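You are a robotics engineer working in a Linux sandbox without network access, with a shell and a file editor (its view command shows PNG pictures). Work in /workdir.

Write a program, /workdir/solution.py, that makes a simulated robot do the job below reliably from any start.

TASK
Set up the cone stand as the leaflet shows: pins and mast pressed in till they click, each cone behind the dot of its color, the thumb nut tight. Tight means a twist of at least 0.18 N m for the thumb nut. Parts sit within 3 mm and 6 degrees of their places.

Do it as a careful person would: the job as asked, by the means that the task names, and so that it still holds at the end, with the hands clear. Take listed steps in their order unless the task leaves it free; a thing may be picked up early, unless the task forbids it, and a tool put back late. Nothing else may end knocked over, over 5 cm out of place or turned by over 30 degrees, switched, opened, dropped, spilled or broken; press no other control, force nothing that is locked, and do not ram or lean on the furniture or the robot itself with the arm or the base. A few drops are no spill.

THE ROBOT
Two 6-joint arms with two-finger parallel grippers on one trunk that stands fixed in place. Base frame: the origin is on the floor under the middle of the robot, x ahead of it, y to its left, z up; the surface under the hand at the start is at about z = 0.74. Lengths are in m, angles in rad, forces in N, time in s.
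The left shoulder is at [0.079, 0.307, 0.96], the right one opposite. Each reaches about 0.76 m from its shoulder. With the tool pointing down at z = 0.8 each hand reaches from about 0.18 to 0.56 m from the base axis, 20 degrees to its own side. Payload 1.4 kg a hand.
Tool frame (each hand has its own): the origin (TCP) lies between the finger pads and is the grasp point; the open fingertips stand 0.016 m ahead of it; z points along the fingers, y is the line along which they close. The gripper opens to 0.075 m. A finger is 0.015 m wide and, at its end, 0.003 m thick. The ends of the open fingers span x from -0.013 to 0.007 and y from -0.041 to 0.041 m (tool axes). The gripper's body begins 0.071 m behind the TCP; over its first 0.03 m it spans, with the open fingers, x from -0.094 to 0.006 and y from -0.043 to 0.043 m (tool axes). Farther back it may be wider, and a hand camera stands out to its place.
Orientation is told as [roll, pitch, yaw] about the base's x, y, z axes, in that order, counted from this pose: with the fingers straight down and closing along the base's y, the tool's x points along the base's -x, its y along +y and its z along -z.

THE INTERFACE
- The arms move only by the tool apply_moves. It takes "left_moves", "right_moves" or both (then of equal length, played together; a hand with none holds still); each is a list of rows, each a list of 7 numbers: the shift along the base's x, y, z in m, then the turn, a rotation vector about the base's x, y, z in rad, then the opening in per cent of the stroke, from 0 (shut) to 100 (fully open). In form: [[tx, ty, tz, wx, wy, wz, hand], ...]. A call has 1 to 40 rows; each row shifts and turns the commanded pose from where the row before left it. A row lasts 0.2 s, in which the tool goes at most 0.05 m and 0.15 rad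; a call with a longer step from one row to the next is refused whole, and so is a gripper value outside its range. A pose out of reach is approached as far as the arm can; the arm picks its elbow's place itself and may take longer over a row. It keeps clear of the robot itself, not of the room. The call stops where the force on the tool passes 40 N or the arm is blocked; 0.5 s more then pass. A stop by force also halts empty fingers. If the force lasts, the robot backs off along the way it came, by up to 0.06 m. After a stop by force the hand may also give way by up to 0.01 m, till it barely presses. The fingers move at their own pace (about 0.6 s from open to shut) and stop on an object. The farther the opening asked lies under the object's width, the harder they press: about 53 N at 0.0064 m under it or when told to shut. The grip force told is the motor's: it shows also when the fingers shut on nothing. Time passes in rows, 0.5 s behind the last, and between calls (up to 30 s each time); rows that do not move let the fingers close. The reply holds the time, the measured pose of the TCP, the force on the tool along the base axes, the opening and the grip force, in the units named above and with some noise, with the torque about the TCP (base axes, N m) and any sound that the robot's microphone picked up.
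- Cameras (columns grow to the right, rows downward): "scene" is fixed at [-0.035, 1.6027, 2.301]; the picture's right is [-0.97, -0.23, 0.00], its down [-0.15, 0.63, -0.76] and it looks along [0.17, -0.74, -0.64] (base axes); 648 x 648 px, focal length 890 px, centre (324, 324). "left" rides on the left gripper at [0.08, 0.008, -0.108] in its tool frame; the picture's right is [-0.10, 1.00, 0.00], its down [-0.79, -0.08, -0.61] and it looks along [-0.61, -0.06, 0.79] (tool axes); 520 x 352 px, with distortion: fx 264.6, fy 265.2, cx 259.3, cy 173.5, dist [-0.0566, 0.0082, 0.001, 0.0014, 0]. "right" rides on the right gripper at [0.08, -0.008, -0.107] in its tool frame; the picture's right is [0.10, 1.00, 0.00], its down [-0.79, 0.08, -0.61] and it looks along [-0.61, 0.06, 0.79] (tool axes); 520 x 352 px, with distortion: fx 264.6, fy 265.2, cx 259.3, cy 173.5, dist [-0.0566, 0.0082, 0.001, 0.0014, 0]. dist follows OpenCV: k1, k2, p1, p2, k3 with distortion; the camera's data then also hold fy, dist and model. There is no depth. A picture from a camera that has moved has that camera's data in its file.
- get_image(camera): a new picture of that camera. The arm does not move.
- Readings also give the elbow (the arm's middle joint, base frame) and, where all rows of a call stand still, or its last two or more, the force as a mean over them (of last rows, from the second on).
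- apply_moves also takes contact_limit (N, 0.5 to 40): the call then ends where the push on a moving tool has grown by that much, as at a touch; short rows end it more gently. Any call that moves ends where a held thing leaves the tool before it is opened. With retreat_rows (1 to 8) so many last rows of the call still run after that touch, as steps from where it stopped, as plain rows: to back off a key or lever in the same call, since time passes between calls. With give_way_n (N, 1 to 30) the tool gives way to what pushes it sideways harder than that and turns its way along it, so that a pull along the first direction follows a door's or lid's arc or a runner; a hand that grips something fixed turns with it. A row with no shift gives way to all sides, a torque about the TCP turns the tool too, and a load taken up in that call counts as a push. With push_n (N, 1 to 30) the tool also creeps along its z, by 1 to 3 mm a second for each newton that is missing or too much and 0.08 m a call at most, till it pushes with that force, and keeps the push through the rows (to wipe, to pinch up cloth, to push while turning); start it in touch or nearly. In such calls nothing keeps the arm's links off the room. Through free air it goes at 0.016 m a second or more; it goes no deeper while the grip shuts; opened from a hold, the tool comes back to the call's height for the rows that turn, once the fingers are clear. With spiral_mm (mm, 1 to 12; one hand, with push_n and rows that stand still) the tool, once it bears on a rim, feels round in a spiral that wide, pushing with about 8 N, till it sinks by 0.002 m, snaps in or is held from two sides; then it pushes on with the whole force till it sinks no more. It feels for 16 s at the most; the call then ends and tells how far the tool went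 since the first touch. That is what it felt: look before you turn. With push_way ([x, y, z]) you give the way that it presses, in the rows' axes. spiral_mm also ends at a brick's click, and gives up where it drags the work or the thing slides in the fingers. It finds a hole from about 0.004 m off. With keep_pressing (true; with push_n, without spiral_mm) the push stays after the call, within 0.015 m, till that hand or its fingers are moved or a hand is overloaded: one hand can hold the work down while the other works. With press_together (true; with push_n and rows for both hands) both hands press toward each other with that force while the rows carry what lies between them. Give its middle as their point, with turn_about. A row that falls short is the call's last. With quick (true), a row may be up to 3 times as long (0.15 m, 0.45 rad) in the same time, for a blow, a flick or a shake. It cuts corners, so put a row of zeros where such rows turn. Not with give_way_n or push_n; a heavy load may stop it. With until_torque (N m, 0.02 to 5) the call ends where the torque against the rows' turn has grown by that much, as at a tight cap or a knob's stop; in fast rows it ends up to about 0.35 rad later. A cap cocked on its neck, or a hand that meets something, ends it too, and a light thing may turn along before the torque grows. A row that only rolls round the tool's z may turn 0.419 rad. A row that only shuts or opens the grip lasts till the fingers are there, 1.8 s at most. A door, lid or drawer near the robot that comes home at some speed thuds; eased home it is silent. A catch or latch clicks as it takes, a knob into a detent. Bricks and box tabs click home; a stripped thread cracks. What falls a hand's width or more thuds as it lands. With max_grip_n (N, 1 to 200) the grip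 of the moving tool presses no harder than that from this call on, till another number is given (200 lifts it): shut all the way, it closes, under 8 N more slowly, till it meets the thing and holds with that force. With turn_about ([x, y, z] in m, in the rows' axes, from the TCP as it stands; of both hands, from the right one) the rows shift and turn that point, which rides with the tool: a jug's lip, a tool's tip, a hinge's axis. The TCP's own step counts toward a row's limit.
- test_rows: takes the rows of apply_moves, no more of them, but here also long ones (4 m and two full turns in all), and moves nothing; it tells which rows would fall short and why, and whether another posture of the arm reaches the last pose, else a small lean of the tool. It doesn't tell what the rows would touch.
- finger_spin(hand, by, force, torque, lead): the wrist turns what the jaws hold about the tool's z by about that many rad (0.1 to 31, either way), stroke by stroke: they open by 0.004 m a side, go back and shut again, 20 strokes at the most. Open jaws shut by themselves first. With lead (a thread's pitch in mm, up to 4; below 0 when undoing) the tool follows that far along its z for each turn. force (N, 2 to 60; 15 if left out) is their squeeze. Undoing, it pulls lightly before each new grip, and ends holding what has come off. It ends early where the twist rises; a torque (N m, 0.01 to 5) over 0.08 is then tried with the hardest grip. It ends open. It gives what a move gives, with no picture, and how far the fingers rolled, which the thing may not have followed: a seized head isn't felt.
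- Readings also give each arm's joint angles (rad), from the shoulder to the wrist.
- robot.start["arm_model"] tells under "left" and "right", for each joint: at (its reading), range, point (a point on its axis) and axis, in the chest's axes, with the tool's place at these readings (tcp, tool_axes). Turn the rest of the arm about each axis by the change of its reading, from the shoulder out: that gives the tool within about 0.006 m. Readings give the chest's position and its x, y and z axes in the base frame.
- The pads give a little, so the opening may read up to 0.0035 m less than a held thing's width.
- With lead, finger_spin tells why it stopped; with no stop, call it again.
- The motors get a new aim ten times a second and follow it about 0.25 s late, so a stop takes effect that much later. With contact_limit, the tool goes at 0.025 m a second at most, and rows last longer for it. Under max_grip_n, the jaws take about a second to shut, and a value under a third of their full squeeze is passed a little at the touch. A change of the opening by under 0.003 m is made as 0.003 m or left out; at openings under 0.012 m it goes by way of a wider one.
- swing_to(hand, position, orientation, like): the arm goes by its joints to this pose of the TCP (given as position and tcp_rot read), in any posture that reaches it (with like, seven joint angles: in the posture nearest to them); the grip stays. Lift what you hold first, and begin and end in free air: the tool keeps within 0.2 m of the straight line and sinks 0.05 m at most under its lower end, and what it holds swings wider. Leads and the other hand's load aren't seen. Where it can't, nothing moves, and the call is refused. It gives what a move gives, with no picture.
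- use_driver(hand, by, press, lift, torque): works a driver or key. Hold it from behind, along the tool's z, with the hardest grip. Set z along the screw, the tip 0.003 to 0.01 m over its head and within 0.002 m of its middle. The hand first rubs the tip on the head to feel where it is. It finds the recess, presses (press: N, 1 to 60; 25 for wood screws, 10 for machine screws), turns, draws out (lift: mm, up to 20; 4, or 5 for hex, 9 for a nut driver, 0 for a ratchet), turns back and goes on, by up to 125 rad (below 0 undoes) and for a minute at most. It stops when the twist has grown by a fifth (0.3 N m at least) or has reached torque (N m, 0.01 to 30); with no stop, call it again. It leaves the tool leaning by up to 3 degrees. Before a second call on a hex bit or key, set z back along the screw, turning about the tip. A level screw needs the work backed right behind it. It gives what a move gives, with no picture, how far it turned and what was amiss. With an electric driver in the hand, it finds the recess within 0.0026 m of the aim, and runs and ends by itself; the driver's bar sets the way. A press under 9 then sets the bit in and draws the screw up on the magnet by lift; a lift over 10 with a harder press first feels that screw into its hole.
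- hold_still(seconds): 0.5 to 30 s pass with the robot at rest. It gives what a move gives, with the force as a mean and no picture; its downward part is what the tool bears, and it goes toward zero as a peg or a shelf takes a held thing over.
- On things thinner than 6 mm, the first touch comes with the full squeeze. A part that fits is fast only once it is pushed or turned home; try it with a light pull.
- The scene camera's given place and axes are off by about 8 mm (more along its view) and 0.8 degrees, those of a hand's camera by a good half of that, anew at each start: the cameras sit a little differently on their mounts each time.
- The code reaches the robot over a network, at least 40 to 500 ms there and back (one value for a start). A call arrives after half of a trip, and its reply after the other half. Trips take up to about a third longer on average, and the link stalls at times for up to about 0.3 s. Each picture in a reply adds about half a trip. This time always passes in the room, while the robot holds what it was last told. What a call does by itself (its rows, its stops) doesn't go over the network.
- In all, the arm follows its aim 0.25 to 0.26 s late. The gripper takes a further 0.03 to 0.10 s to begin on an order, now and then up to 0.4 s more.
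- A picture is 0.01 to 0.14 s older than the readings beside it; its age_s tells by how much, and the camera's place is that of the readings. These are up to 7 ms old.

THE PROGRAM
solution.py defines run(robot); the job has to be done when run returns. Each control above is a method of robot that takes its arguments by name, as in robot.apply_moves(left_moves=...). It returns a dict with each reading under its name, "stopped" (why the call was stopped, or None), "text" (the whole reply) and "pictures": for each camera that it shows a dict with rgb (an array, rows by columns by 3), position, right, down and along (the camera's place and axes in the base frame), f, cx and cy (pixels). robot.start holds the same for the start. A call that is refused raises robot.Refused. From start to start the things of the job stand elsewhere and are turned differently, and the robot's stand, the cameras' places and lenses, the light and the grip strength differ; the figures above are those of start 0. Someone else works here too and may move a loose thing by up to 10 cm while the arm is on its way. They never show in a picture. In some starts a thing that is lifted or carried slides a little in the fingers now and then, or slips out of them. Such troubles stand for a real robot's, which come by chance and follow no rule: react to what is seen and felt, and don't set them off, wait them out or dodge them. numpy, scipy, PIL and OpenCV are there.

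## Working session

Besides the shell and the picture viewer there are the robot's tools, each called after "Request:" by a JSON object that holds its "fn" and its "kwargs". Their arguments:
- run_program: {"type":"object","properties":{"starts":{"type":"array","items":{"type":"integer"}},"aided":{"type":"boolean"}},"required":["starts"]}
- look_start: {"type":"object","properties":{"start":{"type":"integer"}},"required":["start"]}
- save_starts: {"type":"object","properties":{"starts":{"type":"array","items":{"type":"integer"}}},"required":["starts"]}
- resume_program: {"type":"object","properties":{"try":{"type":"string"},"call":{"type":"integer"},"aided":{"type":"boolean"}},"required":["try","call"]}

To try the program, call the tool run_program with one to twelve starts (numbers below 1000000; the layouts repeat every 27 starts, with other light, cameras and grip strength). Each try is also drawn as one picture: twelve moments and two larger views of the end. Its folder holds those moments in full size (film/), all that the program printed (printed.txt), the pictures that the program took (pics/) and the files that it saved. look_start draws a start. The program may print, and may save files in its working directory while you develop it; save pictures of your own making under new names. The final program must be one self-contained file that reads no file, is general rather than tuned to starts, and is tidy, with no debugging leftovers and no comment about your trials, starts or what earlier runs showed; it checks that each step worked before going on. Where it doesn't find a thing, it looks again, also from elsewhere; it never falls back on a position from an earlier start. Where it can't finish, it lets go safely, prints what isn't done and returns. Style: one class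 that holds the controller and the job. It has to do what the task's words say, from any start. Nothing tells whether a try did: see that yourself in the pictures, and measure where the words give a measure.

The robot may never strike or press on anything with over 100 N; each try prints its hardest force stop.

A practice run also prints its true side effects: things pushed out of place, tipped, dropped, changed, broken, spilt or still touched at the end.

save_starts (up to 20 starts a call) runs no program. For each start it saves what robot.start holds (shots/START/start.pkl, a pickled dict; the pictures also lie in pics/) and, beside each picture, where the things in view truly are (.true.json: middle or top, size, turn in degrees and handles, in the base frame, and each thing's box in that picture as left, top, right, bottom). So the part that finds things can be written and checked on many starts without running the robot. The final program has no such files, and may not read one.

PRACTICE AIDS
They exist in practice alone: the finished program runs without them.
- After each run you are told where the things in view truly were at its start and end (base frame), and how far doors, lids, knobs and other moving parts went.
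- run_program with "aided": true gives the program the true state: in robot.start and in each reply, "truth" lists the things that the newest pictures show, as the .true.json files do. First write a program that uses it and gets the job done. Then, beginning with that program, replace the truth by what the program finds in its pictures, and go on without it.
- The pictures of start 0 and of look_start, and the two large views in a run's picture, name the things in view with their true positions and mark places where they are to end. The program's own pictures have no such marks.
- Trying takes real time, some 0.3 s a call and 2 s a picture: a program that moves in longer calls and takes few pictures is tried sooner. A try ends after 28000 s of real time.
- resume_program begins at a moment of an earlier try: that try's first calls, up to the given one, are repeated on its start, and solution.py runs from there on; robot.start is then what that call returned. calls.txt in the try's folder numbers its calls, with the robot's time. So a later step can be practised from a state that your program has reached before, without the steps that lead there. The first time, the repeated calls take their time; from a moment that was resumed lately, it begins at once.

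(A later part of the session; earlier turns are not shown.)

```bash
cd /workdir && cat src/d_ctl.py
```

```text
# ------------------------------------------------------------------------------- controller

TRUNK = [block(shift(0.08), 0.083, 0.46, 0.0, 0.78, 0.856), block(shift(-0.04), 0, 0, 0.07, 0.85, 1.6),
         *[block(shift(0.06, y), 0, 0, 0.06, 0.85, 1.0) for y in (-0.3, 0.3)]]
ROW_SHIFT, ROW_TURN = 0.038, 0.115
SIGHT = np.array([-math.sin(19 * DEG), 0, math.cos(19 * DEG)])   # past the fingers, tool axes
# Views from above as the left hand takes them: x, y, yaw and lean (degrees).
HIGH_VIEWS = [(0.37, 0.12, -15, 20), (0.30, 0.05, -80, 6), (0.30, 0.25, -70, 6), (0.30, 0.44, -65, 6),
              (0.40, 0.30, 0, 24), (0.36, 0.47, 15, 16), (0.30, 0.36, 75, 6), (0.30, 0.17, 60, 6)]
MORE_VIEWS = [(0.28, 0.30, 0, 2), (0.29, 0.10, -30, 3), (0.28, 0.52, 60, 8), (0.42, 0.2, 50, 20),
              (0.42, 0.42, -45, 20), (0.33, 0.0, -10, 14)]
GIVE = 0.35 * MM        # how far the readings sink for each newton that the hand presses with
ORDER = ('pin', 'holder', 'cone', 'mast', 'bar', 'nut')
NEAR_ENOUGH = 0.44      # with the base's middle at this x the arms reach over its mast
PITCH, TIGHT = 1 * MM, 0.26
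PULSE = np.array([0.35, 0.7, 1, 1, 1, 0.5, 0])       # shares of a push, one a row
ATTEMPTS = 6
TOOL_DOUBT = spread(*[1.2 * MM] * 3, *[0.004] * 3)   # what the calibration leaves open
LOOSE, INFL = 0.1, 2


class ConeStand:
    """Controls both arms and puts the stand together.  A step that fails raises RuntimeError."""

    def __init__(self, robot):
        self.robot = robot
        self.state = np.zeros(39)     # the errors of both arms, then the base's x, y and yaw
        self.doubt = block_diag(arm_doubt(-1), arm_doubt(1), np.eye(3))
        self.hands = [Record(name=name, side=side, span=slice(18 * k, 18 * k + 18), order=100.0,
                             load=None, mount=None, sample=None, cream=None, lag=JOINT_LAG, sag=np.zeros(6))
                      for k, (name, side) in enumerate((('left', -1), ('right', 1)))]
        self.take_readings(robot.start)
        for hand in self.hands:
            hand.aim = hand.read
            hand.mount = inverse(hand.read) @ self.given_camera(robot.start['pictures'][hand.name])
        self.colours = None           # of the base's dots from left to right, once it is found
        self.base, self.rack = Part('base'), Part('rack')
        self.socket = Part('socket', parent=self.base, seat=pose(SOCKET * (1, 1, 0) + UP * BASE_TOP))
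        self.mast = Part('mast', parent=self.rack, seat=RACK_SEATS['mast'][0])
        self.bar, self.nut = Part('bar'), Part('nut')
        self.parts = [self.base, self.socket, self.rack, Part('block', parent=self.rack, seat=self.mast.seat),
                      *[Part('pin', parent=self.rack, seat=seat) for seat in RACK_SEATS['pin']],
                      self.mast, *[Part('cone', colour) for colour in SPOTS if colour != 'dark'], self.bar,
                      *[Part('holder') for _ in range(4)], self.nut]
        self.ceiling = TABLE + 0.2    # all that is not yet surveyed is taken to be lower than this
        self.bare = self.tray = None  # maps of the ground
        self.clutter, self.rims = [], []
        self.places = []
        self.clicked, self.stops, self.pulls = False, 0, 0

    def note(self, *words):
        pass

    # ---- readings and commands

    def take_readings(self, reply):
        for hand in self.hands:
            rotation = Rotation.from_euler('xyz', reply[hand.name + '_tcp_rot']).as_matrix()
            hand.read = pose(reply[hand.name + '_position'], rotation @ FINGERS_DOWN)
            hand.q = np.delete(reply[hand.name + '_joint angles'], 2)
            hand.opening = reply[hand.name + '_opening']
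            hand.force = np.array(reply[hand.name + '_ft_force'])
            hand.torque = np.array(reply[hand.name + '_ft_torque'])

    @staticmethod
    def given_camera(picture):
        axes = np.c_[picture['right'], picture['down'], picture['along']]
        return pose(picture['position'], Rotation.from_matrix(axes).as_matrix())

    def other(self, hand):
        return self.hands[hand is self.hands[0]]

    def tool(self, hand, q=None):
        """The tool's true pose, now or at given joint readings."""
        return true_tool(hand.side, self.state[hand.span], hand.q if q is None else q)

    def joints(self, hand, tool):
        return read_joints(hand.side, self.state[hand.span], tool)

    def joints_for(self, hand, tool):
        q = self.joints(hand, tool)
        if joint_room(q) < 0:
            raise RuntimeError(f'a pose is out of the {hand.name} arm\'s reach')
        return q

    def send(self, hand, path):
        """Commands a row for each set of joint angles, or more where the step would be too long.

        Returns why the arm was stopped, or None.
        """
        aims = [hand.aim]
        for q in path:
            step = gap(aims[-1], forward(hand.side, np.clip(q, JOINT_LOW + 0.003, JOINT_HIGH - 0.003))[0])
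            count = int(max(norm(step[:3]) / 0.049, norm(step[3:]) / 0.148)) + 1
            aims += [aims[-1] @ nudge(step * (k + 1) / count) for k in range(count)]
        rows = [[*(place_of(b) - place_of(a)).tolist(), *turn_of(b @ inverse(a)).tolist(), float(hand.order)]
                for a, b in zip(aims, aims[1:])]
        for first in range(0, len(rows), 40):
            stop = self.apply(hand, rows[first:first + 40], aims[min(first + 40, len(rows))])
            if stop:
                return stop
        return None

    def apply(self, hand, rows, aim, **options):
        """Plays rows, and returns why they were stopped or None.  A stop resets both arms' aims."""
        reply = self.robot.apply_moves(**{hand.name + '_moves': rows}, **options)
        self.take_readings(reply)
        self.listen(reply)
        stops = max([self.stops, *map(int, re.findall(r'stops so far: (\d+)', reply['text']))])
        short = 'out of reach' in reply['text']
        hand.aim = hand.read if short else aim
        if reply['stopped'] or stops > self.stops:
            for each in self.hands:
                each.aim = each.read
        self.stops = stops
        return reply['stopped'] or ('out of reach' if short else None)

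    def listen(self, reply):
        """Keeps track of whether a part has clicked in, and not popped out again."""
        for row in reply['text'].split('\n'):
            for sound in re.findall('snap|click|pop', row) if row.startswith('heard') else ():
                self.clicked = sound != 'pop'

    def stay(self, hand, rows=1, **options):
        self.apply(hand, [[0.0] * 6 + [float(hand.order)]] * rows, hand.aim, **options)

    def open_to(self, hand, width):
        hand.order = 100 * min(1.0, width / STROKE)
        self.stay(hand)

    def shut(self, hand, force):
        hand.order = 0.0
        self.stay(hand, 3, max_grip_n=force)

    def aimed_joints(self, hand):
        q = backward(hand.side, hand.aim)
        return hand.q if q is None else q

    def leg(self, hand, start, end, pace=1.0):
        """Joint angles, one set a row, along a straight line in joint space."""
        frames = [forward(hand.side, q)[0] for q in np.linspace(start, end, 9)]
        steps = np.array([gap(a, b) for a, b in zip(frames, frames[1:])])
        rows = 8 * max(norm(steps[:, :3]).max() / ROW_SHIFT, norm(steps[:, 3:]).max() / ROW_TURN)
        return list(np.linspace(start, end, int(rows / pace) + 2)[1:])

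    def straight(self, hand, start, end, step):
        """Joint angles, one set a row, along a straight line of the tool."""
        move, twist = place_of(end) - place_of(start), turn_of(end @ inverse(start))
        count = int(max(norm(move) / step, norm(twist) / (3 * step))) + 1
        return [self.joints_for(hand, pose(place_of(start) + share * move, turn(share * twist) @ start[:3, :3]))
                for share in np.linspace(0, 1, count + 1)[1:]]

    def follow(self, hand, path, pushes=None):
        """Takes the joints along a path, with the command ahead of them by their lag and their sag.

        Both are learnt in free air.  In touch with something, pushes gives each row's further lead.
        """
        lead, aims = np.clip(self.aimed_joints(hand) - hand.q - hand.sag, -hand.lag, hand.lag), []
        for before, q in zip([hand.q] + path, path):
            lead = np.clip(lead + 8 * (q - before), -hand.lag, hand.lag)
            aims.append(q + lead + hand.sag)
        distance = norm(path[-1] - hand.q)
        stop = self.send(hand, aims if pushes is None else np.add(aims, pushes))
        self.check_hold(hand)
        if pushes is None:
            if stop:
                raise RuntimeError(f'the {hand.name} arm was stopped ({stop})')
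            miss = np.clip(path[-1] - hand.q, -0.03, 0.03) * (abs(lead) == hand.lag)
            hand.sag = hand.sag + (0.7 if distance > 0.4 else 0.5) * miss
            hand.lag = np.clip(hand.lag + 0.1 * miss * np.sign(lead), 0.5 * JOINT_LAG, 1.6 * JOINT_LAG)

    def slide(self, hand, goal, step=0.012):
        """Moves the tool straight to a pose in free air."""
        self.follow(hand, self.straight(hand, self.tool(hand), goal, step))

    def stroke(self, hand, goal):
        """Lifts the tool and lowers it to a pose, every joint from the same side each time."""
        q, top = self.joints_for(hand, goal), shift(z=0.007) @ goal
        way = self.joints_for(hand, top) - q
        way = np.where(abs(way) > 0.004, np.sign(way), 1) * np.maximum(abs(way), 0.008)
        rise = shift(z=max(0.0, top[2, 3] - self.tool(hand)[2, 3])) @ self.tool(hand)
        self.follow(hand, self.straight(hand, self.tool(hand), rise, 0.006) + self.straight(hand, rise, top, 0.012)[:-1]
                    + [q + share * way for share in (1, 1, 0.6, 0.25, 0)])

    def bear(self, hand, goal, point, forces, wiggle=0.0):
        """Moves toward a pose while a point in the tool's frame pushes with one force a row."""
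        path = self.straight(hand, self.tool(hand), goal, 0.006)
        path += path[-1:] * (len(forces) - len(path))
        forces = [forces[0]] * (len(path) - len(forces)) + list(forces)
        self.follow(hand, path, [lead_for(hand.side, path[-1], carry(goal, point), force)
                                 + wiggle * hand.lag * (1, 1, -1, 1, 1, 1) * (-1) ** k * (k < len(path) - 1)
                                 for k, force in enumerate(forces)])

    # ---- paths

    def part_blocks(self, without=()):
        """All parts that are known and not held."""
        return [piece for part in self.parts if part.frame is not None and part.hand is None
                and part not in without for piece in blocks_of(part)]

    def blocks(self, without=()):
        return TRUNK + self.clutter + self.part_blocks(without)

    def gauge(self, hand, others=None):
        """A function that tells the room round an arm at given joint angles.

        It counts the table, all known things, and the other arm now or at other joint angles.
        """
        other = self.other(hand)
        others = [other.q] if others is None else others
        blocks = np.array(self.blocks() + [floor(self.ceiling)])
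        body = np.vstack([self.balls(other, q) for q in others])
        limbs = np.vstack([limb_balls(other.side, q) for q in others])

        def room(q):
            balls = self.balls(hand, q)
            return min(clearance(balls, blocks), apart(balls, body), apart(limb_balls(hand.side, q), limbs))

        return room

    def balls(self, hand, q, opening=None, load=True):
        """Balls that fill the hand, its load and the forearm; the fingers come first."""
        errors = self.state[hand.span]
        flange, places, _ = forward(hand.side, q + joint_errors(errors, q))
        own = hand_balls(hand.opening if opening is None else opening)
        if load and hand.load is not None:
            own = np.vstack([own, balls_at(hand.load.grip, BALLS[hand.load.kind])])
        arm = np.c_[np.linspace(places[2], places[3], 5), np.full(5, 0.045)]
        return np.vstack([balls_at(flange @ nudge(errors[9:15]), own), arm]) + (*errors[15:], 0)

    def route(self, hand, goal):
        """Joint-space corners of a path that keeps clear of all known things."""
        start, room_at = hand.q, self.gauge(hand)
        ends = [(self.balls(hand, q), room_at(q)) for q in (start, goal)]

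        def travelled(a, b):
            return norm(a[:, :3] - b[:, :3]).max()

        def clear(a, b):
            count = int(travelled(self.balls(hand, a), self.balls(hand, b)) / 0.015) + 2
            for share in sorted(np.linspace(0, 1, count), key=lambda s: abs(s - 0.5)):
                balls = self.balls(hand, a + share * (b - a))
                need = min(0.025, *[room - 0.002 + 0.1 * travelled(balls, end) for end, room in ends])
                if room_at(a + share * (b - a)) < need:
                    return False
            return True

        def ways_out(q):
            tool = self.tool(hand, q)
            outward = unit((place_of(tool) - shoulder(hand.side)) * (1, 1, 0))
            corners = [self.joints(hand, pose(place_of(tool) + up * UP - back * outward,
                                              turn(lean * np.cross(outward, UP)) @ tool[:3, :3]))
                       for up in (0.04, 0.09, 0.15, 0.22) for back in (-0.06, 0.0, 0.05, 0.12)
                       for lean in (0.0, 0.4)]
            return [q] + [c for c in corners if joint_room(c) > 0.03 and clear(q, c)]

        if clear(start, goal):
            return [goal]
        pairs = [(a, b) for ups in [ways_out(goal)] for a in ways_out(start) for b in ups]
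        for a, b in sorted(pairs, key=lambda p: norm(p[0] - start) + norm(p[1] - p[0]) + norm(goal - p[1])):
            if clear(a, b):
                return [q for q in (a, b) if q is not start and q is not goal] + [goal]
        raise RuntimeError(f'no clear path for the {hand.name} arm')

    def travel(self, hand, goal):
        corners = [hand.q] + self.route(hand, self.joints_for(hand, goal))
        path = []
        for a, b in zip(corners, corners[1:]):
            path += self.leg(hand, a, b, 0.85 if hand.load else 1.0) + [b]
        self.follow(hand, path)

    def park(self, hand):
        rest = hand_pose((0.24, -0.45 * hand.side, 1.03), -0.6 * hand.side, 20 * DEG)
        if norm(place_of(self.tool(hand)) - place_of(rest)) > 0.04:
            self.travel(hand, rest)

    # ---- cameras and calibration

    def look(self, hand):
        """A picture of a hand's camera, with the grippers marked as hiding what is behind them."""
        reply = self.robot.get_image(camera=hand.name)
        self.listen(reply)
        shot = make_shot(reply['pictures'][hand.name], self.tool(hand) @ hand.mount)
        other = self.other(hand)
        shot.hand, shot.q, shot.opening, shot.other = hand, hand.q, hand.opening, (other, other.q, other.opening)
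        self.mark_gripper(shot)
        return shot

    def mark_gripper(self, shot):
        shot.camera = self.tool(shot.hand, shot.q) @ shot.hand.mount
        shot.hidden[:] = 0
        for hand, q, opening in ((shot.hand, shot.q, shot.opening), shot.other):
            for piece in gripper_pieces(opening):
                corners = carry(self.tool(hand, q), piece)
                if hand is shot.hand or carry(inverse(shot.camera), corners)[:, 2].min() > 0.03:
                    cover(shot.hidden, shot, corners)

    def tie_camera(self, shot):
        """Finds the open fingers in a picture and so the camera's place on the hand."""
        hand, outline = shot.hand, finger_outline(shot.hand.side)
        view = shot, np.zeros_like(shot.hidden)
        start = best_shift([view], [self.tool(hand, shot.q)], outline, grid(MM, 0.015, 0.015, 0.015))
        fit = fit_outline(view, outline, start, spread(*[0.005] * 3, *[0.006] * 3))
        if fit.share > 0.7:
            hand.mount, hand.sample = inverse(fit.frame) @ shot.camera, shot
            self.mark_gripper(shot)

    def put(self, part, frame):
        """Notes where a part is, and with it all that sits in it."""
        part.frame = frame
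        if frame is not None:
            part.last = place_of(frame)
        for child in self.parts:
            if child.parent is part:
                self.put(child, None if frame is None else frame @ child.seat)

    def forget(self, part):
        """Notes that a part, or the rack that holds it, is not where it was."""
        if part.parent is self.rack:
            part = self.rack
        self.put(part, part.frame)
        self.put(part, None)
        part.parent = part.place = None
        part.done = False

    def masked(self, shot, subject=None):
        """The shot's mask with the known parts added that may hide the subject (None: any)."""
        hidden, eye = shot.hidden.copy(), place_of(shot.camera)
        for part in self.parts:
            if part.frame is None or part in (subject, self.base, self.socket):
                continue
            frame = self.tool(part.hand) @ part.grip if part.hand else part.frame
            corners = carry(frame, HULLS[part.kind])
            if subject is not None and not part.hand and part.parent is not subject and (
                    corners[:, 2].max() < subject.frame[2, 3] + 0.008 or part is subject.parent
                    or norm(frame[:2, 3] - eye[:2]) > norm(subject.frame[:2, 3] - eye[:2]) - 0.01):
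                continue
            if carry(inverse(shot.camera), corners)[:, 2].min() > 0.01:
                cover(hidden, shot, corners, 3)
        return hidden

    def see_base(self, shot):
        """The base's pose as this picture shows it, or None.  It also improves the calibration."""
        view, fit = (shot, self.masked(shot)), None
        if self.colours:
            start = best_shift([view], [self.base.frame], base_outline, grid(MM, 0.008, 0.008, 0))
            fit = fit_outline(view, base_outline, start, spread(0.004, 0.004, 0.002, 0.006, 0.006, 0.02))
        if fit is None or fit.share < 0.75 or fit.hits < 60:
            found = find_base(shot, self.colours)
            if found is None:
                return None
            if self.colours is None:
                self.state[-3:] = *found.frame[:2, 3], heading(found.frame)
            fit = fit_outline(view, base_outline, found.frame, spread(*[0.008] * 3, *[0.03] * 3))
            if fit.share < 0.65 or fit.hits < 60:
                return None
            self.colours = found.colours
        seen = inverse(shot.camera) @ fit.frame
        self.learn(shot, seen, fit.doubt)
        self.mark_gripper(shot)
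        pixels = project(shot, carry(shot.camera @ seen, PLAIN))
        plain = in_view(shot, pixels, view[1])
        if plain.sum() > 8:
            cream = np.median(sample(shot.smooth, pixels)[plain], 0)
            shot.hand.cream = cream if shot.hand.cream is None else 0.8 * shot.hand.cream + 0.2 * cream
        return shot.camera @ seen

    def learn(self, shot, seen, noise):
        """Kalman update of the arm's errors and the base's place from one sight of the base."""
        hand = shot.hand

        def miss(state):
            camera = true_tool(hand.side, state[hand.span], shot.q) @ hand.mount
            return gap(seen, inverse(camera) @ on_table(*state[-3:]))

        lever = transport(inverse(hand.mount @ seen))
        noise = 3 * noise + lever @ spread(*[0.7 * MM] * 3, *[0.003] * 3) @ lever.T
        for drift in (0.1 * MM, 0.05):
            doubt = self.doubt + spread(*[0] * 36, drift, drift, 5 * drift)
            state = self.state
            for _ in range(3):
                off = miss(state)
                slopes = np.array([miss(state + 1e-5 * axis) - off for axis in np.eye(39)]).T / 1e-5
                surprise = off + slopes @ (self.state - state)
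                weight = np.linalg.inv(slopes @ doubt @ slopes.T + noise)
                gain = doubt @ slopes.T @ weight
                state = self.state - gain @ surprise
            if surprise @ weight @ surprise < 25:
                self.state, self.doubt = state, doubt - gain @ slopes @ doubt
                break
        self.put(self.base, on_table(*self.state[-3:]))

    def view_poses(self, hand, target, distances, leans, turns, others=None):
        """Clear and reachable tool poses whose camera sees the target past the fingers."""
        room_at, away = self.gauge(hand, others), target - shoulder(hand.side)
        for distance, lean, angle in itertools.product(distances, leans, turns):
            tool = hand_pose(target, math.atan2(away[1], away[0]) + angle * DEG, lean * DEG)
            tool = tool @ pose(-place_of(hand.mount) - distance * SIGHT)
            q = self.joints(hand, tool)
            if joint_room(q) > 0.06 and room_at(q) > 0.025:
                yield tool

    def share_shown(self, hand, tool, points):
        """The share of some points that a hand's camera would show past its open fingers."""
        moved = carry(hand.sample.camera @ inverse(tool @ hand.mount), points)
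        return in_view(hand.sample, project(hand.sample, moved)).mean()

    def high_view(self, hand, x, y, yaw, lean):
        """A picture from above everything; y and yaw are given as for the left hand."""
        self.travel(hand, hand_pose((x, -hand.side * y, 1.0), -hand.side * yaw * DEG, lean * DEG))
        return self.look(hand)

    def seek_base(self, hand):
        """Looks for the base from above; at first this also ties the camera to the open fingers."""
        self.park(self.other(hand))
        for view in ((0.34, 0.1, -20, 12), (0.28, 0.1, -20, 2), (0.37, 0.1, -20, 24), (0.35, 0.0, -20, 16),
                     (0.27, 0.0, -10, 8), (0.3, 0.2, -45, 10)):
            shot = self.high_view(hand, *view)
            if hand.sample is None:
                self.tie_camera(shot)
            if hand.sample and self.see_base(shot) is not None:
                return
        raise RuntimeError(f'the {hand.name} camera does not find the base')

    def calibrate(self, hand, distances, count):
        """Looks at the base from several sides, and returns the shots."""
        views = [(tool, self.joints(hand, tool)) for tool in self.view_poses(
            hand, carry(self.base.frame, (-0.01, 0, BASE_TOP)), distances, (-5, 8, 20, 32), range(-60, 61, 20))]
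        shots, used = [], []
        while views and len(shots) < count and len(used) < 2 * count:
            used.append(hand.q)
            self.travel(hand, max(views, key=lambda view: norm(np.array(used) - view[1]).min())[0])
            shot = self.look(hand)
            if self.see_base(shot) is not None:
                shots.append(shot)
        return shots
```

```bash
cd /workdir && cat src/e_see.py src/f_plan.py
```

```text
    # ---- finding the parts

    def survey(self):
        """Calibrates both arms, maps the ground and finds all parts."""
        for hand in self.hands:
            self.slide(hand, shift(z=1.01 - self.tool(hand)[2, 3]) @ self.tool(hand), 0.03)
        shots = []
        for hand in self.hands:
            self.seek_base(hand)
            shots += self.calibrate(hand, (0.36, 0.42, 0.48), 3)
            for view in HIGH_VIEWS:
                shots.append(self.high_view(hand, *view))
                self.see_base(shots[-1])
        self.study(shots)
        self.find_lost()
        self.places, self.ceiling = self.all_places(), TRAY
        for hand in self.hands[::-1]:
            self.park(self.other(hand))
            self.calibrate(hand, (0.2, 0.25), 3)

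    def study(self, shots):
        for shot in shots:
            self.mark_gripper(shot)
        for part in self.lost():
            self.identify(part, shots)
        colours = ground_colours([(shot, self.masked(shot)) for shot in shots])
        trays, self.bare, self.tray = ground_map(colours, self.base.frame)
        self.rims = [floor(TABLE - 0.01)] + [rim for tray in trays for rim in rim_blocks(tray)]
        self.clutter = clutter_blocks(self.bare | self.tray, self.base.frame[0, 3] + 0.12)

    def lost(self):
        return [part for part in self.parts if part.frame is None and part.parent is None]

    def find_lost(self):
        """Looks from above for the parts whose places are not known, nearest views first."""
        if not self.lost():
            return
        near, shots = self.lost()[0].last, []

        def distance(hand, view):
            x, y, yaw, lean = view
            ahead = 0.35 * math.tan((lean + 19) * DEG) - 0.1
            return math.hypot(x + ahead * math.cos(yaw * DEG) - near[0],
                              y + ahead * math.sin(yaw * DEG) + hand.side * near[1])

        for hand, view in sorted(itertools.product(self.hands, HIGH_VIEWS + MORE_VIEWS),
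                                 key=lambda pair: distance(*pair))[:16]:
            self.park(self.other(hand))
            shots.append(self.high_view(hand, *view))
            if len(shots) % 2 == 0:
                for part in self.lost():
                    self.identify(part, shots[-6:])
                if not self.lost():
                    return
        raise RuntimeError(f'the {self.lost()[0].kind} is not found')

    def identify(self, part, shots):
        """Searches the whole table in some shots for a lost part."""
        views, best, last = [(shot, self.masked(shot)) for shot in shots], None, part.last
        for frame in likely_places(views, part.kind, part.colour or SECTIONS[part.kind][0], 4):
            part.frame = frame
            fit = self.fit_resting(part, shots, 0.012)
            if fit is not None and (best is None or fit.share > best.share):
                best = fit
                if fit.share > 0.75:
                    break
        part.frame, part.last = None, last
        if best is not None and best.share > 0.5:
            self.put(part, best.frame)

    def fit_resting(self, part, shots, reach):
        """Fits a part that is not held in its three best shots; None if none shows enough of it."""
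        outline = outline_of(part)
        views = [(shot, self.masked(shot, part)) for shot in shots]
        sights = [sight_of(*view, outline, part.frame) for view in views]
        views = [views[k] for k in np.argsort(sights)[-3:] if sights[k] > max(12, 0.3 * max(sights))]
        if not views:
            return None
        tilt = 0.15 if part.parent is None and part.kind in ('holder', 'bar', 'nut') else 0.015
        middle = shift(z=SHAPES[part.kind][-1][-1] * MM / 2)
        starts = [part.frame @ middle @ pose(rotation=turn((0, roll, 0))) @ inverse(middle)
                  for roll in ((0, -0.4, 0.4) if part.kind == 'bar' and part.parent is None else (0,))]
        offsets = grid(max(0.7 * MM, reach / 10), reach, reach, 0)
        doubt = spread(0.005, 0.005, 0.003, tilt, tilt, 0.06)
        return max((fuse([match(view, outline, start, offsets, doubt) for view in views]) for start in starts),
                   key=lambda fit: fit.share)

    def relocate(self, part, shot, reach):
        """Refits a part near where it was, and tells whether it is there."""
        fit = self.fit_resting(part, [shot], reach)
        if fit is None or fit.share < 0.45:
            return False
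        if part.parent is self.rack:
            part.seat = inverse(part.parent.frame) @ fit.frame
        self.put(part, fit.frame)
        return True

    def check_surroundings(self, shot):
        """Raises if a loose part that should show in a shot has been moved."""
        moved = []
        for part in self.parts:
            if part.kind not in SECTIONS or part.frame is None or part.parent or part.hand:
                continue
            if not 0.03 < carry(inverse(shot.camera), place_of(part.frame))[2] < 0.35:
                continue
            _, pixels, normals, _ = trace(shot, part.frame, outline_of(part))
            pixels = pixels - 5 * normals
            seen = in_view(shot, pixels, self.masked(shot, part))
            if seen.sum() > 25 and seen.mean() > 0.4:
                tinted = sample(tint_mask(shot, part.colour or SECTIONS[part.kind][0]), pixels)[seen].mean()
                if tinted < 0.35 and not self.relocate(part, shot, 0.012):
                    moved.append(part)
        for part in moved:
            self.forget(part)
        if moved:
            raise RuntimeError(f'the {moved[0].kind} has been moved')

    # ---- measuring a held part

    def landmarks(self, shot, subject, lever):
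        """Sights of the base and of the other parts fixed to it; lever(frame) gives their levers."""
        sights = [sighting(shot, self.masked(shot), base_outline, self.base.frame, lever(self.base.frame))]
        done = [part for part in self.parts if part.done]
        for part in done:
            covered = any(other.kind == 'cone' and norm(other.frame[:2, 3] - part.frame[:2, 3]) < 0.01 for other in done)
            if part.kind in ('pin', 'mast', 'bar') and part is not subject and not covered:
                sights.append(sighting(shot, self.masked(shot, part), outline_of(part), part.frame, lever(part.frame)))
        return [sight for sight in sights if sight_of(shot, sight.hidden, sight.outline, sight.frame) > 1]

    def fit_against_stand(self, part, frame, doubt, shots, outline):
        """Fits a part along with the stand in some shots, whose cameras are each a little off.

        The unknowns are six-vectors: the part's move, then each shot's tool's error.  A held part
        shares the error of the last shot, which is its own hand's.
        """
        count, tools = len(shots), [self.tool(shot.hand, shot.q) for shot in shots]

        def lever(index, at, by):
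            return np.kron(np.eye(count + 1)[index], transport(inverse(at) @ by))

        own = lever(0, frame, frame)
        whole = own + lever(count, frame, tools[-1]) if part.hand else own
        sights, marks = [], []
        for k, (shot, tool) in enumerate(zip(shots, tools), 1):
            hidden = shot.hidden if shot.hand is part.hand else self.masked(shot, part)
            sights.append(sighting(shot, hidden, outline, frame, whole - lever(k, frame, tool)))
            marks += self.landmarks(shot, part, lambda at: -lever(k, at, tool))
        step, after = adjust(sights + marks, block_diag(doubt, *[TOOL_DOUBT] * count))
        return Record(frame=frame @ nudge(whole @ step), step=step[:6], doubt=after[:6, :6], marks=marks,
                      shares=[sight.share for sight in sights if sight.count > 12] or [0.0])

    def fit_held(self, part, shots, outline):
        """Fits a held part.  If it does not show where it was held, it is sought as having slid or turned."""
        tool, lever = self.tool(part.hand), transport(inverse(part.hold))
        roll, pitch = (0.01, 0.03) if part.kind in ('pin', 'mast') else (0.04, 0.05)
        loose = lever @ spread(0.002, 0.001, 0.003, roll, pitch, roll) @ lever.T
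        start = tool @ part.hold
        fit = self.fit_against_stand(part, start, loose if part.doubt is None else part.doubt + LOOSE * loose, shots, outline)
        if min(fit.shares) < 0.8:
            frames = [tool @ pose(rotation=turn((0, angle * DEG, 0))) @ part.hold for angle in range(-24, 25, 2)]
            axis = fit.frame[:3, 2]
            offsets = grid(MM, 0.006, 0.012) @ np.array([np.cross(tool[:3, 1], axis), 1.5 * axis])
            views = [(shot, shot.hidden if shot.hand is part.hand else self.masked(shot, part)) for shot in shots]
            slid = best_shift(views, frames, outline, offsets)
            wide = self.fit_against_stand(part, slid, loose, shots, outline)
            self.note('   wide', np.round(fit.shares, 2).tolist(), np.round(wide.shares, 2).tolist(), gap(fit.frame, wide.frame) * ((1000,) * 3 + (57,) * 3))
            if np.mean(wide.shares) > np.mean(fit.shares) + 0.1:
                fit, start = wide, slid
        if max(fit.shares) > 0.6:
            part.hold = inverse(tool) @ start @ nudge(fit.step)
            part.doubt = INFL * fit.doubt if len(shots) > 1 else part.doubt
        return fit

    def measure(self, part, place=None, lookouts=()):
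        """Measures a held part against its place, with its own camera and the other from lookouts."""
        hand, witness, shots, sunk = part.hand, self.other(part.hand), [], -1
        for lookout in sorted(lookouts, key=lambda tool: norm(gap(self.tool(witness), tool))):
            if norm(gap(self.tool(witness), lookout)[:3]) > 0.02:
                self.travel(witness, lookout)
            shots.append(self.look(witness))
        self.check_hold(hand)
        shots.append(self.look(hand))
        if place is not None and place.parent is not None:
            for shot in shots:
                self.see_base(shot)
            for shot in shots:
                self.mark_gripper(shot)
            if part.kind in RACK_SEATS:
                sunk = place.entry - self.height(part, place)
        part.frame = self.tool(hand) @ part.grip
        fit = self.fit_held(part, shots, outline_of(part, sunk))
        count, hits = sum(mark.count for mark in fit.marks), sum(mark.hits for mark in fit.marks)
        self.note('measure', part.kind, np.round(fit.shares, 2).tolist(), f'marks {hits}/{count}', 'grip', gap(part.frame, fit.frame) * ((1000,) * 3 + (57,) * 3))
        if place is not None and place.parent is not None and count > 60 and hits < 0.4 * count:
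            raise RuntimeError('the stand does not show where it was')
        if max(fit.shares) < 0.4:
            raise RuntimeError(f'the {part.kind} does not show in the fingers')
        part.frame, part.grip = fit.frame, inverse(self.tool(hand)) @ fit.frame

    def lookouts(self, part, place, seated):
        """Poses for the other hand from which its camera sees a held part, its place and the base."""
        if not place.lookouts:
            return []
        hand, witness = part.hand, self.other(part.hand)
        meeting = carry(place_frame(place), UP * place.entry)
        target = meeting - UP * min(0.08, 0.45 * max(0.0, meeting[2] - TABLE - 0.09))
        hover = self.joints_for(hand, shift(z=place.entry + 3 * MM) @ seated)
        arm = [hand.q, hover] + [self.joints_for(hand, tool) for tool in (seated, seated @ shift(z=-0.05))]
        blocks = self.part_blocks([self.base, self.socket, place.parent, self.mast])
        balls, options = self.balls(hand, hover, load=part is self.bar), []
        wanted = carry(self.base.frame, BASE_EDGES[:, :3]), carry(self.tool(hand, hover) @ part.grip, HULLS[part.kind])
        self.open_to(witness, STROKE)
        for tool in self.view_poses(witness, target, (0.19, 0.23, 0.27, 0.32, 0.38), (5, 17, 28, 38, 46),
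                                    range(-90, 91, 10), arm):
            eye = place_of(tool @ witness.mount)
            ray = np.c_[np.linspace(target, eye, 36)[2:29], np.zeros(27)]
            if min(clearance(ray, blocks), apart(ray, balls)) > 0.004:
                way, shown = unit(eye - meeting), sum(self.share_shown(witness, tool, points) for points in wanted)
                options.append(Record(tool=tool, way=way, cost=norm(eye - meeting) + 0.3 * way[2] - 0.2 * shown))
        own = [unit(carry(self.tool(hand, hover), place_of(hand.mount)) - meeting)] * (place.lookouts == 1)
        best = max(itertools.combinations(options, min(place.lookouts, len(options))), key=lambda chosen: (
            min([0.8] + [norm(np.cross(a, b)) for a, b in itertools.combinations(own + [o.way for o in chosen], 2)])
            - sum(option.cost for option in chosen)))
        return [option.tool for option in best]

    # ---- planning a grasp

    def grasp_pose(self, part, way):
        """The tool's pose for taking a part.

        A way gives the hand's azimuth in the part's frame, its lean, its roll, and the share of the
        part's tilt that it follows.
        """
        spec, tipped = GRIPS[part.kind], np.cross(UP, part.frame[:3, 2])
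        level = turn(-unit(tipped) * tilt_of(part.frame) * (1 - way.follow * (tilt_of(part.frame) > 5 * DEG)))
        frame = pose(carry(part.frame, UP * spec.height), level @ part.frame[:3, :3])
        tool = (frame @ spin(way.azimuth) @ pose(rotation=turn((way.roll, 0, 0)))
                @ hand_pose((0, 0, 0), 0, way.lean) @ shift(z=-spec.ahead))
        tips = balls_at(tool, hand_balls(spec.wide)[:FINGER_BALLS])
        return pose(frame[:3, 2] * max(0.0, TABLE + 2 * MM - (tips[:, 2] - tips[:, 3]).min())) @ tool

    def ease(self, hand, tools, opening, others, own, least=0.15):
        """Up to 1: how much room the joints and the hand have at all of some poses; 0 if too little.

        Only the gripper's body has to keep clear of the blocks called own.
        """
        poses = []
        for tool in tools:
            poses.append(self.joints(hand, tool))
            if joint_room(poses[-1]) < 0.25 * least:
                return 0.0
        worst = 1.0
        for q in poses:
            balls = self.balls(hand, q, opening, False)
            worst = min(worst, joint_room(q) / 0.2, clearance(balls, others) / 0.015,
                        clearance(balls[FINGER_BALLS:], own) / 0.015)
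            if worst < least:
                return 0.0
        return worst * (1 - 0.04 * abs(poses[0][5]) - 0.1 * abs(poses[0][4] - math.pi / 2))

    def surroundings(self, part, place=None):
        """The blocks of other things, and those of a part and of what it sits in or goes into."""
        parent = part.parent if place is None else place.parent
        spot = (part.frame if place is None else place_frame(place))[:2, 3]
        near = [p for p in self.parts if p is part or p.frame is not None and parent is not None and (
            p is self.base is parent or p.kind != 'rack' and norm(p.frame[:2, 3] - spot) < 0.01)]
        own = [piece for p in near if p is not part or place is None for piece in blocks_of(p)]
        return np.array(self.blocks(near)), np.array([floor(TRAY - 0.004)] + own)

    def taking(self, hand, part, way, others, own, least=0.15):
        spec, tool = GRIPS[part.kind], self.grasp_pose(part, way)
        tools = [tool, shift(z=spec.lift) @ tool, tool @ shift(z=-0.045), tool @ shift(z=-0.09)]
        ease = self.ease(hand, tools, spec.wide, others, own, least)
        if ease > 0 and tool[2, 3] < RIM + 0.04:
            tips = np.vstack([balls_at(tool, hand_balls(width)[:FINGER_BALLS]) for width in (spec.wide, spec.width)])
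            ease *= np.clip(0.6 + clearance(tips, self.rims) / 0.01, 0.25, 1)
        return ease

    def takings(self, part):
        """For each hand's name and lean: the ease of the best way to take a part, and that way."""
        spec, blocks, found = GRIPS[part.kind], self.surroundings(part), {}
        fits = [(1, 0)] + [(0.5, 0), (0, 0)] * (tilt_of(part.frame) > 5 * DEG)
        fits += [(1, roll) for roll in (-9, 9, -17, 17) if part.parent is None]
        for hand, lean in itertools.product(self.hands, spec.leans):
            best = 0.0, None
            for follow, roll in fits:
                worth = 1 - (abs(roll) + (1 - follow) * tilt_of(part.frame) / DEG) / 30
                for azimuth in spec.azimuths if worth > best[0] else ():
                    way = Record(azimuth=azimuth * DEG, lean=lean * DEG, follow=follow, roll=roll * DEG)
                    best = max(best, (worth * self.taking(hand, part, way, *blocks), way), key=lambda pair: pair[0])
            found[hand.name, lean] = best
        return found

    def settings(self, hand, part, grip, place):
        """The ease of setting a part down at a place, for each turn about the place's z."""
        spec, blocks, eases = GRIPS[part.kind], self.surroundings(part, place), {}
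        for angle in spec.turns:
            tool = place_frame(place) @ spin(angle * DEG) @ inverse(grip)
            tools = [tool, shift(z=place.entry + HOVER) @ tool, tool @ shift(z=-0.05)]
            eases[angle] = self.ease(hand, tools, spec.width + 0.014, *blocks)
        return eases

    @staticmethod
    def widest_stroke(eases):
        """The longest run of turns (degrees, lowest and highest) that are all easy."""
        runs = [list(run) for easy, run in itertools.groupby(range(-360, 360, 15), lambda a: eases[a % 360] > 0.35)
                if easy]
        longest = max(runs, key=len, default=[0])
        return longest[0], longest[-1]

    def leavings(self, part, place):
        """For each hand's name and lean: the ease of the best way to set a part down at a place."""
        return {(hand.name, lean): max(self.settings(hand, part, plain_grip(part, lean), place).values())
                for hand, lean in itertools.product(self.hands, GRIPS[part.kind].leans)}

    def softness(self, hand, tool, point):
        """How far the command has to lead for each newton that a point is pressed down with."""
        q = self.joints_for(hand, tool)
        pressing = q + lead_for(hand.side, q, point, -UP)
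        return norm(place_of(forward(hand.side, pressing)[0]) - place_of(forward(hand.side, q)[0]))

    def firm_plan(self, part):
        """The grasp of a part in its place that presses it best, or turns it farthest at a stroke."""
        plans = []
        for (name, lean), (ease, way) in self.takings(part).items():
            hand = self.hands[name == 'right']
            if ease > 0 and part is self.nut:
                low, high = self.widest_stroke(self.settings(hand, part, plain_grip(part, lean), part.place))
                middle = Record(azimuth=(low + high) / 2 * DEG, lean=lean * DEG, follow=1, roll=0)
                way = middle if self.taking(hand, part, middle, *self.surroundings(part)) else way
                ease = min(ease, 0.5) * min(high - low, 165) / 165 * (1 - 0.005 * lean)
            elif ease > 0:
                ease = min(ease, 0.5) * MM / self.softness(hand, self.grasp_pose(part, way), place_of(part.frame))
            plans.append(Record(part=part, hand=hand, way=way, ease=ease))
        best = max(plans, key=lambda plan: plan.ease)
        if best.ease == 0:
            raise RuntimeError(f'there is no way to fasten the {part.kind}')
        return best

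    def pair_up(self, part, place, takings, leavings):
        """The best plan that takes a part to a place; its ease is 0 if there is none."""
        def ease(key):
            return min(takings[key][0], leavings[key]) * (1 - 0.012 * abs(key[1] - GRIPS[part.kind].leans[0]))

        key = max(takings, key=ease)
        return Record(part=part, place=place, hand=self.hands[key[0] == 'right'], way=takings[key][1], ease=ease(key))

    def next_plan(self, parts, places):
        """Shares places out among parts and chooses what to do first: far places before near ones."""
        takings = [self.takings(part) for part in parts]
        leavings = [self.leavings(parts[0], place) for place in places]
        table = [[self.pair_up(part, place, taking, leaving) for place, leaving in zip(places, leavings)]
                 for part, taking in zip(parts, takings)]
        choices = [[row[k] for row, k in zip(table, order)] for order in itertools.permutations(range(len(places)))]
        plans = max((plans for plans in choices if all(p.part.colour == p.place.colour for p in plans)),
                    key=lambda plans: sum(math.log(plan.ease + 0.01) for plan in plans))
        return max(plans, key=lambda plan: (
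            min(plan.ease, 0.4), round(norm(place_of(place_frame(plan.place)) - shoulder(plan.hand.side)), 2),
            plan.ease))

    def spare_places(self, part, keep_out=()):
        """Places on free, level ground where a part can be set down, the best first."""
        half_x, half_y, radius = np.array(SHAPES[part.kind][0][:3]) * MM
        reach = [int(size / CELL) * 2 + 1 for size in (half_x + radius + 0.008, 0.8 * half_y + radius + 0.008)]
        blocks, spots = np.array(self.clutter + self.part_blocks([part]) + list(keep_out)), []
        for ground, height in ((self.bare, TABLE), (self.tray, TRAY)):
            level = cv2.erode(np.uint8(ground), np.ones(reach, np.uint8))[::3, ::3] > 0
            for x, y in CELLS[::3, ::3][level]:
                away = math.hypot(x - 0.06, abs(y) - 0.3)
                if 0.24 < away < 0.55:
                    room = clearance(balls_at(shift(x, y, height), BALLS[part.kind]), blocks)
                    if room > 0.012:
                        spots.append((abs(away - 0.36) + 0.25 * abs(y) + 0.2 * norm(part.frame[:2, 3] - (x, y))
                                      - 4 * min(room, 0.045), x, y, height))
        chosen = []
        for _, *spot in sorted(spots):
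            if len(chosen) < 20 and all(norm(np.subtract(spot, other)) > 0.045 for other in chosen):
                chosen.append(spot)
        return [new_place(part.kind, None, shift(*spot)) for spot in chosen]

    def spare_place(self, part):
        """Where a held part can be put down for now."""
        for place in self.spare_places(part):
            if max(self.settings(part.hand, part, part.grip, place).values()) > 0:
                return place
        raise RuntimeError(f'there is no place to put the {part.kind} down')

    def spare_plan(self, part, places, keep_out=()):
        """A plan that sets a part down on the ground, from where it can reach one of its places."""
        takings, onward = self.takings(part), [self.leavings(part, place) for place in places]
        origin, best = part.frame, None
        for place in self.spare_places(part, keep_out) if part.kind not in RACK_SEATS else ():
            plan = self.pair_up(part, place, takings, self.leavings(part, place))
            if plan.ease > (best.ease if best else 0) and places:
                part.frame = place.seat
                again = self.takings(part)
                plan.ease = min(plan.ease, max(self.pair_up(part, None, again, leaving).ease for leaving in onward))
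                part.frame = origin
            if best is None or plan.ease > best.ease:
                best = plan
            if best.ease > 0.55:
                break
        if best is None or best.ease == 0:
            raise RuntimeError(f'there is no way to move the {part.kind}')
        return best
```

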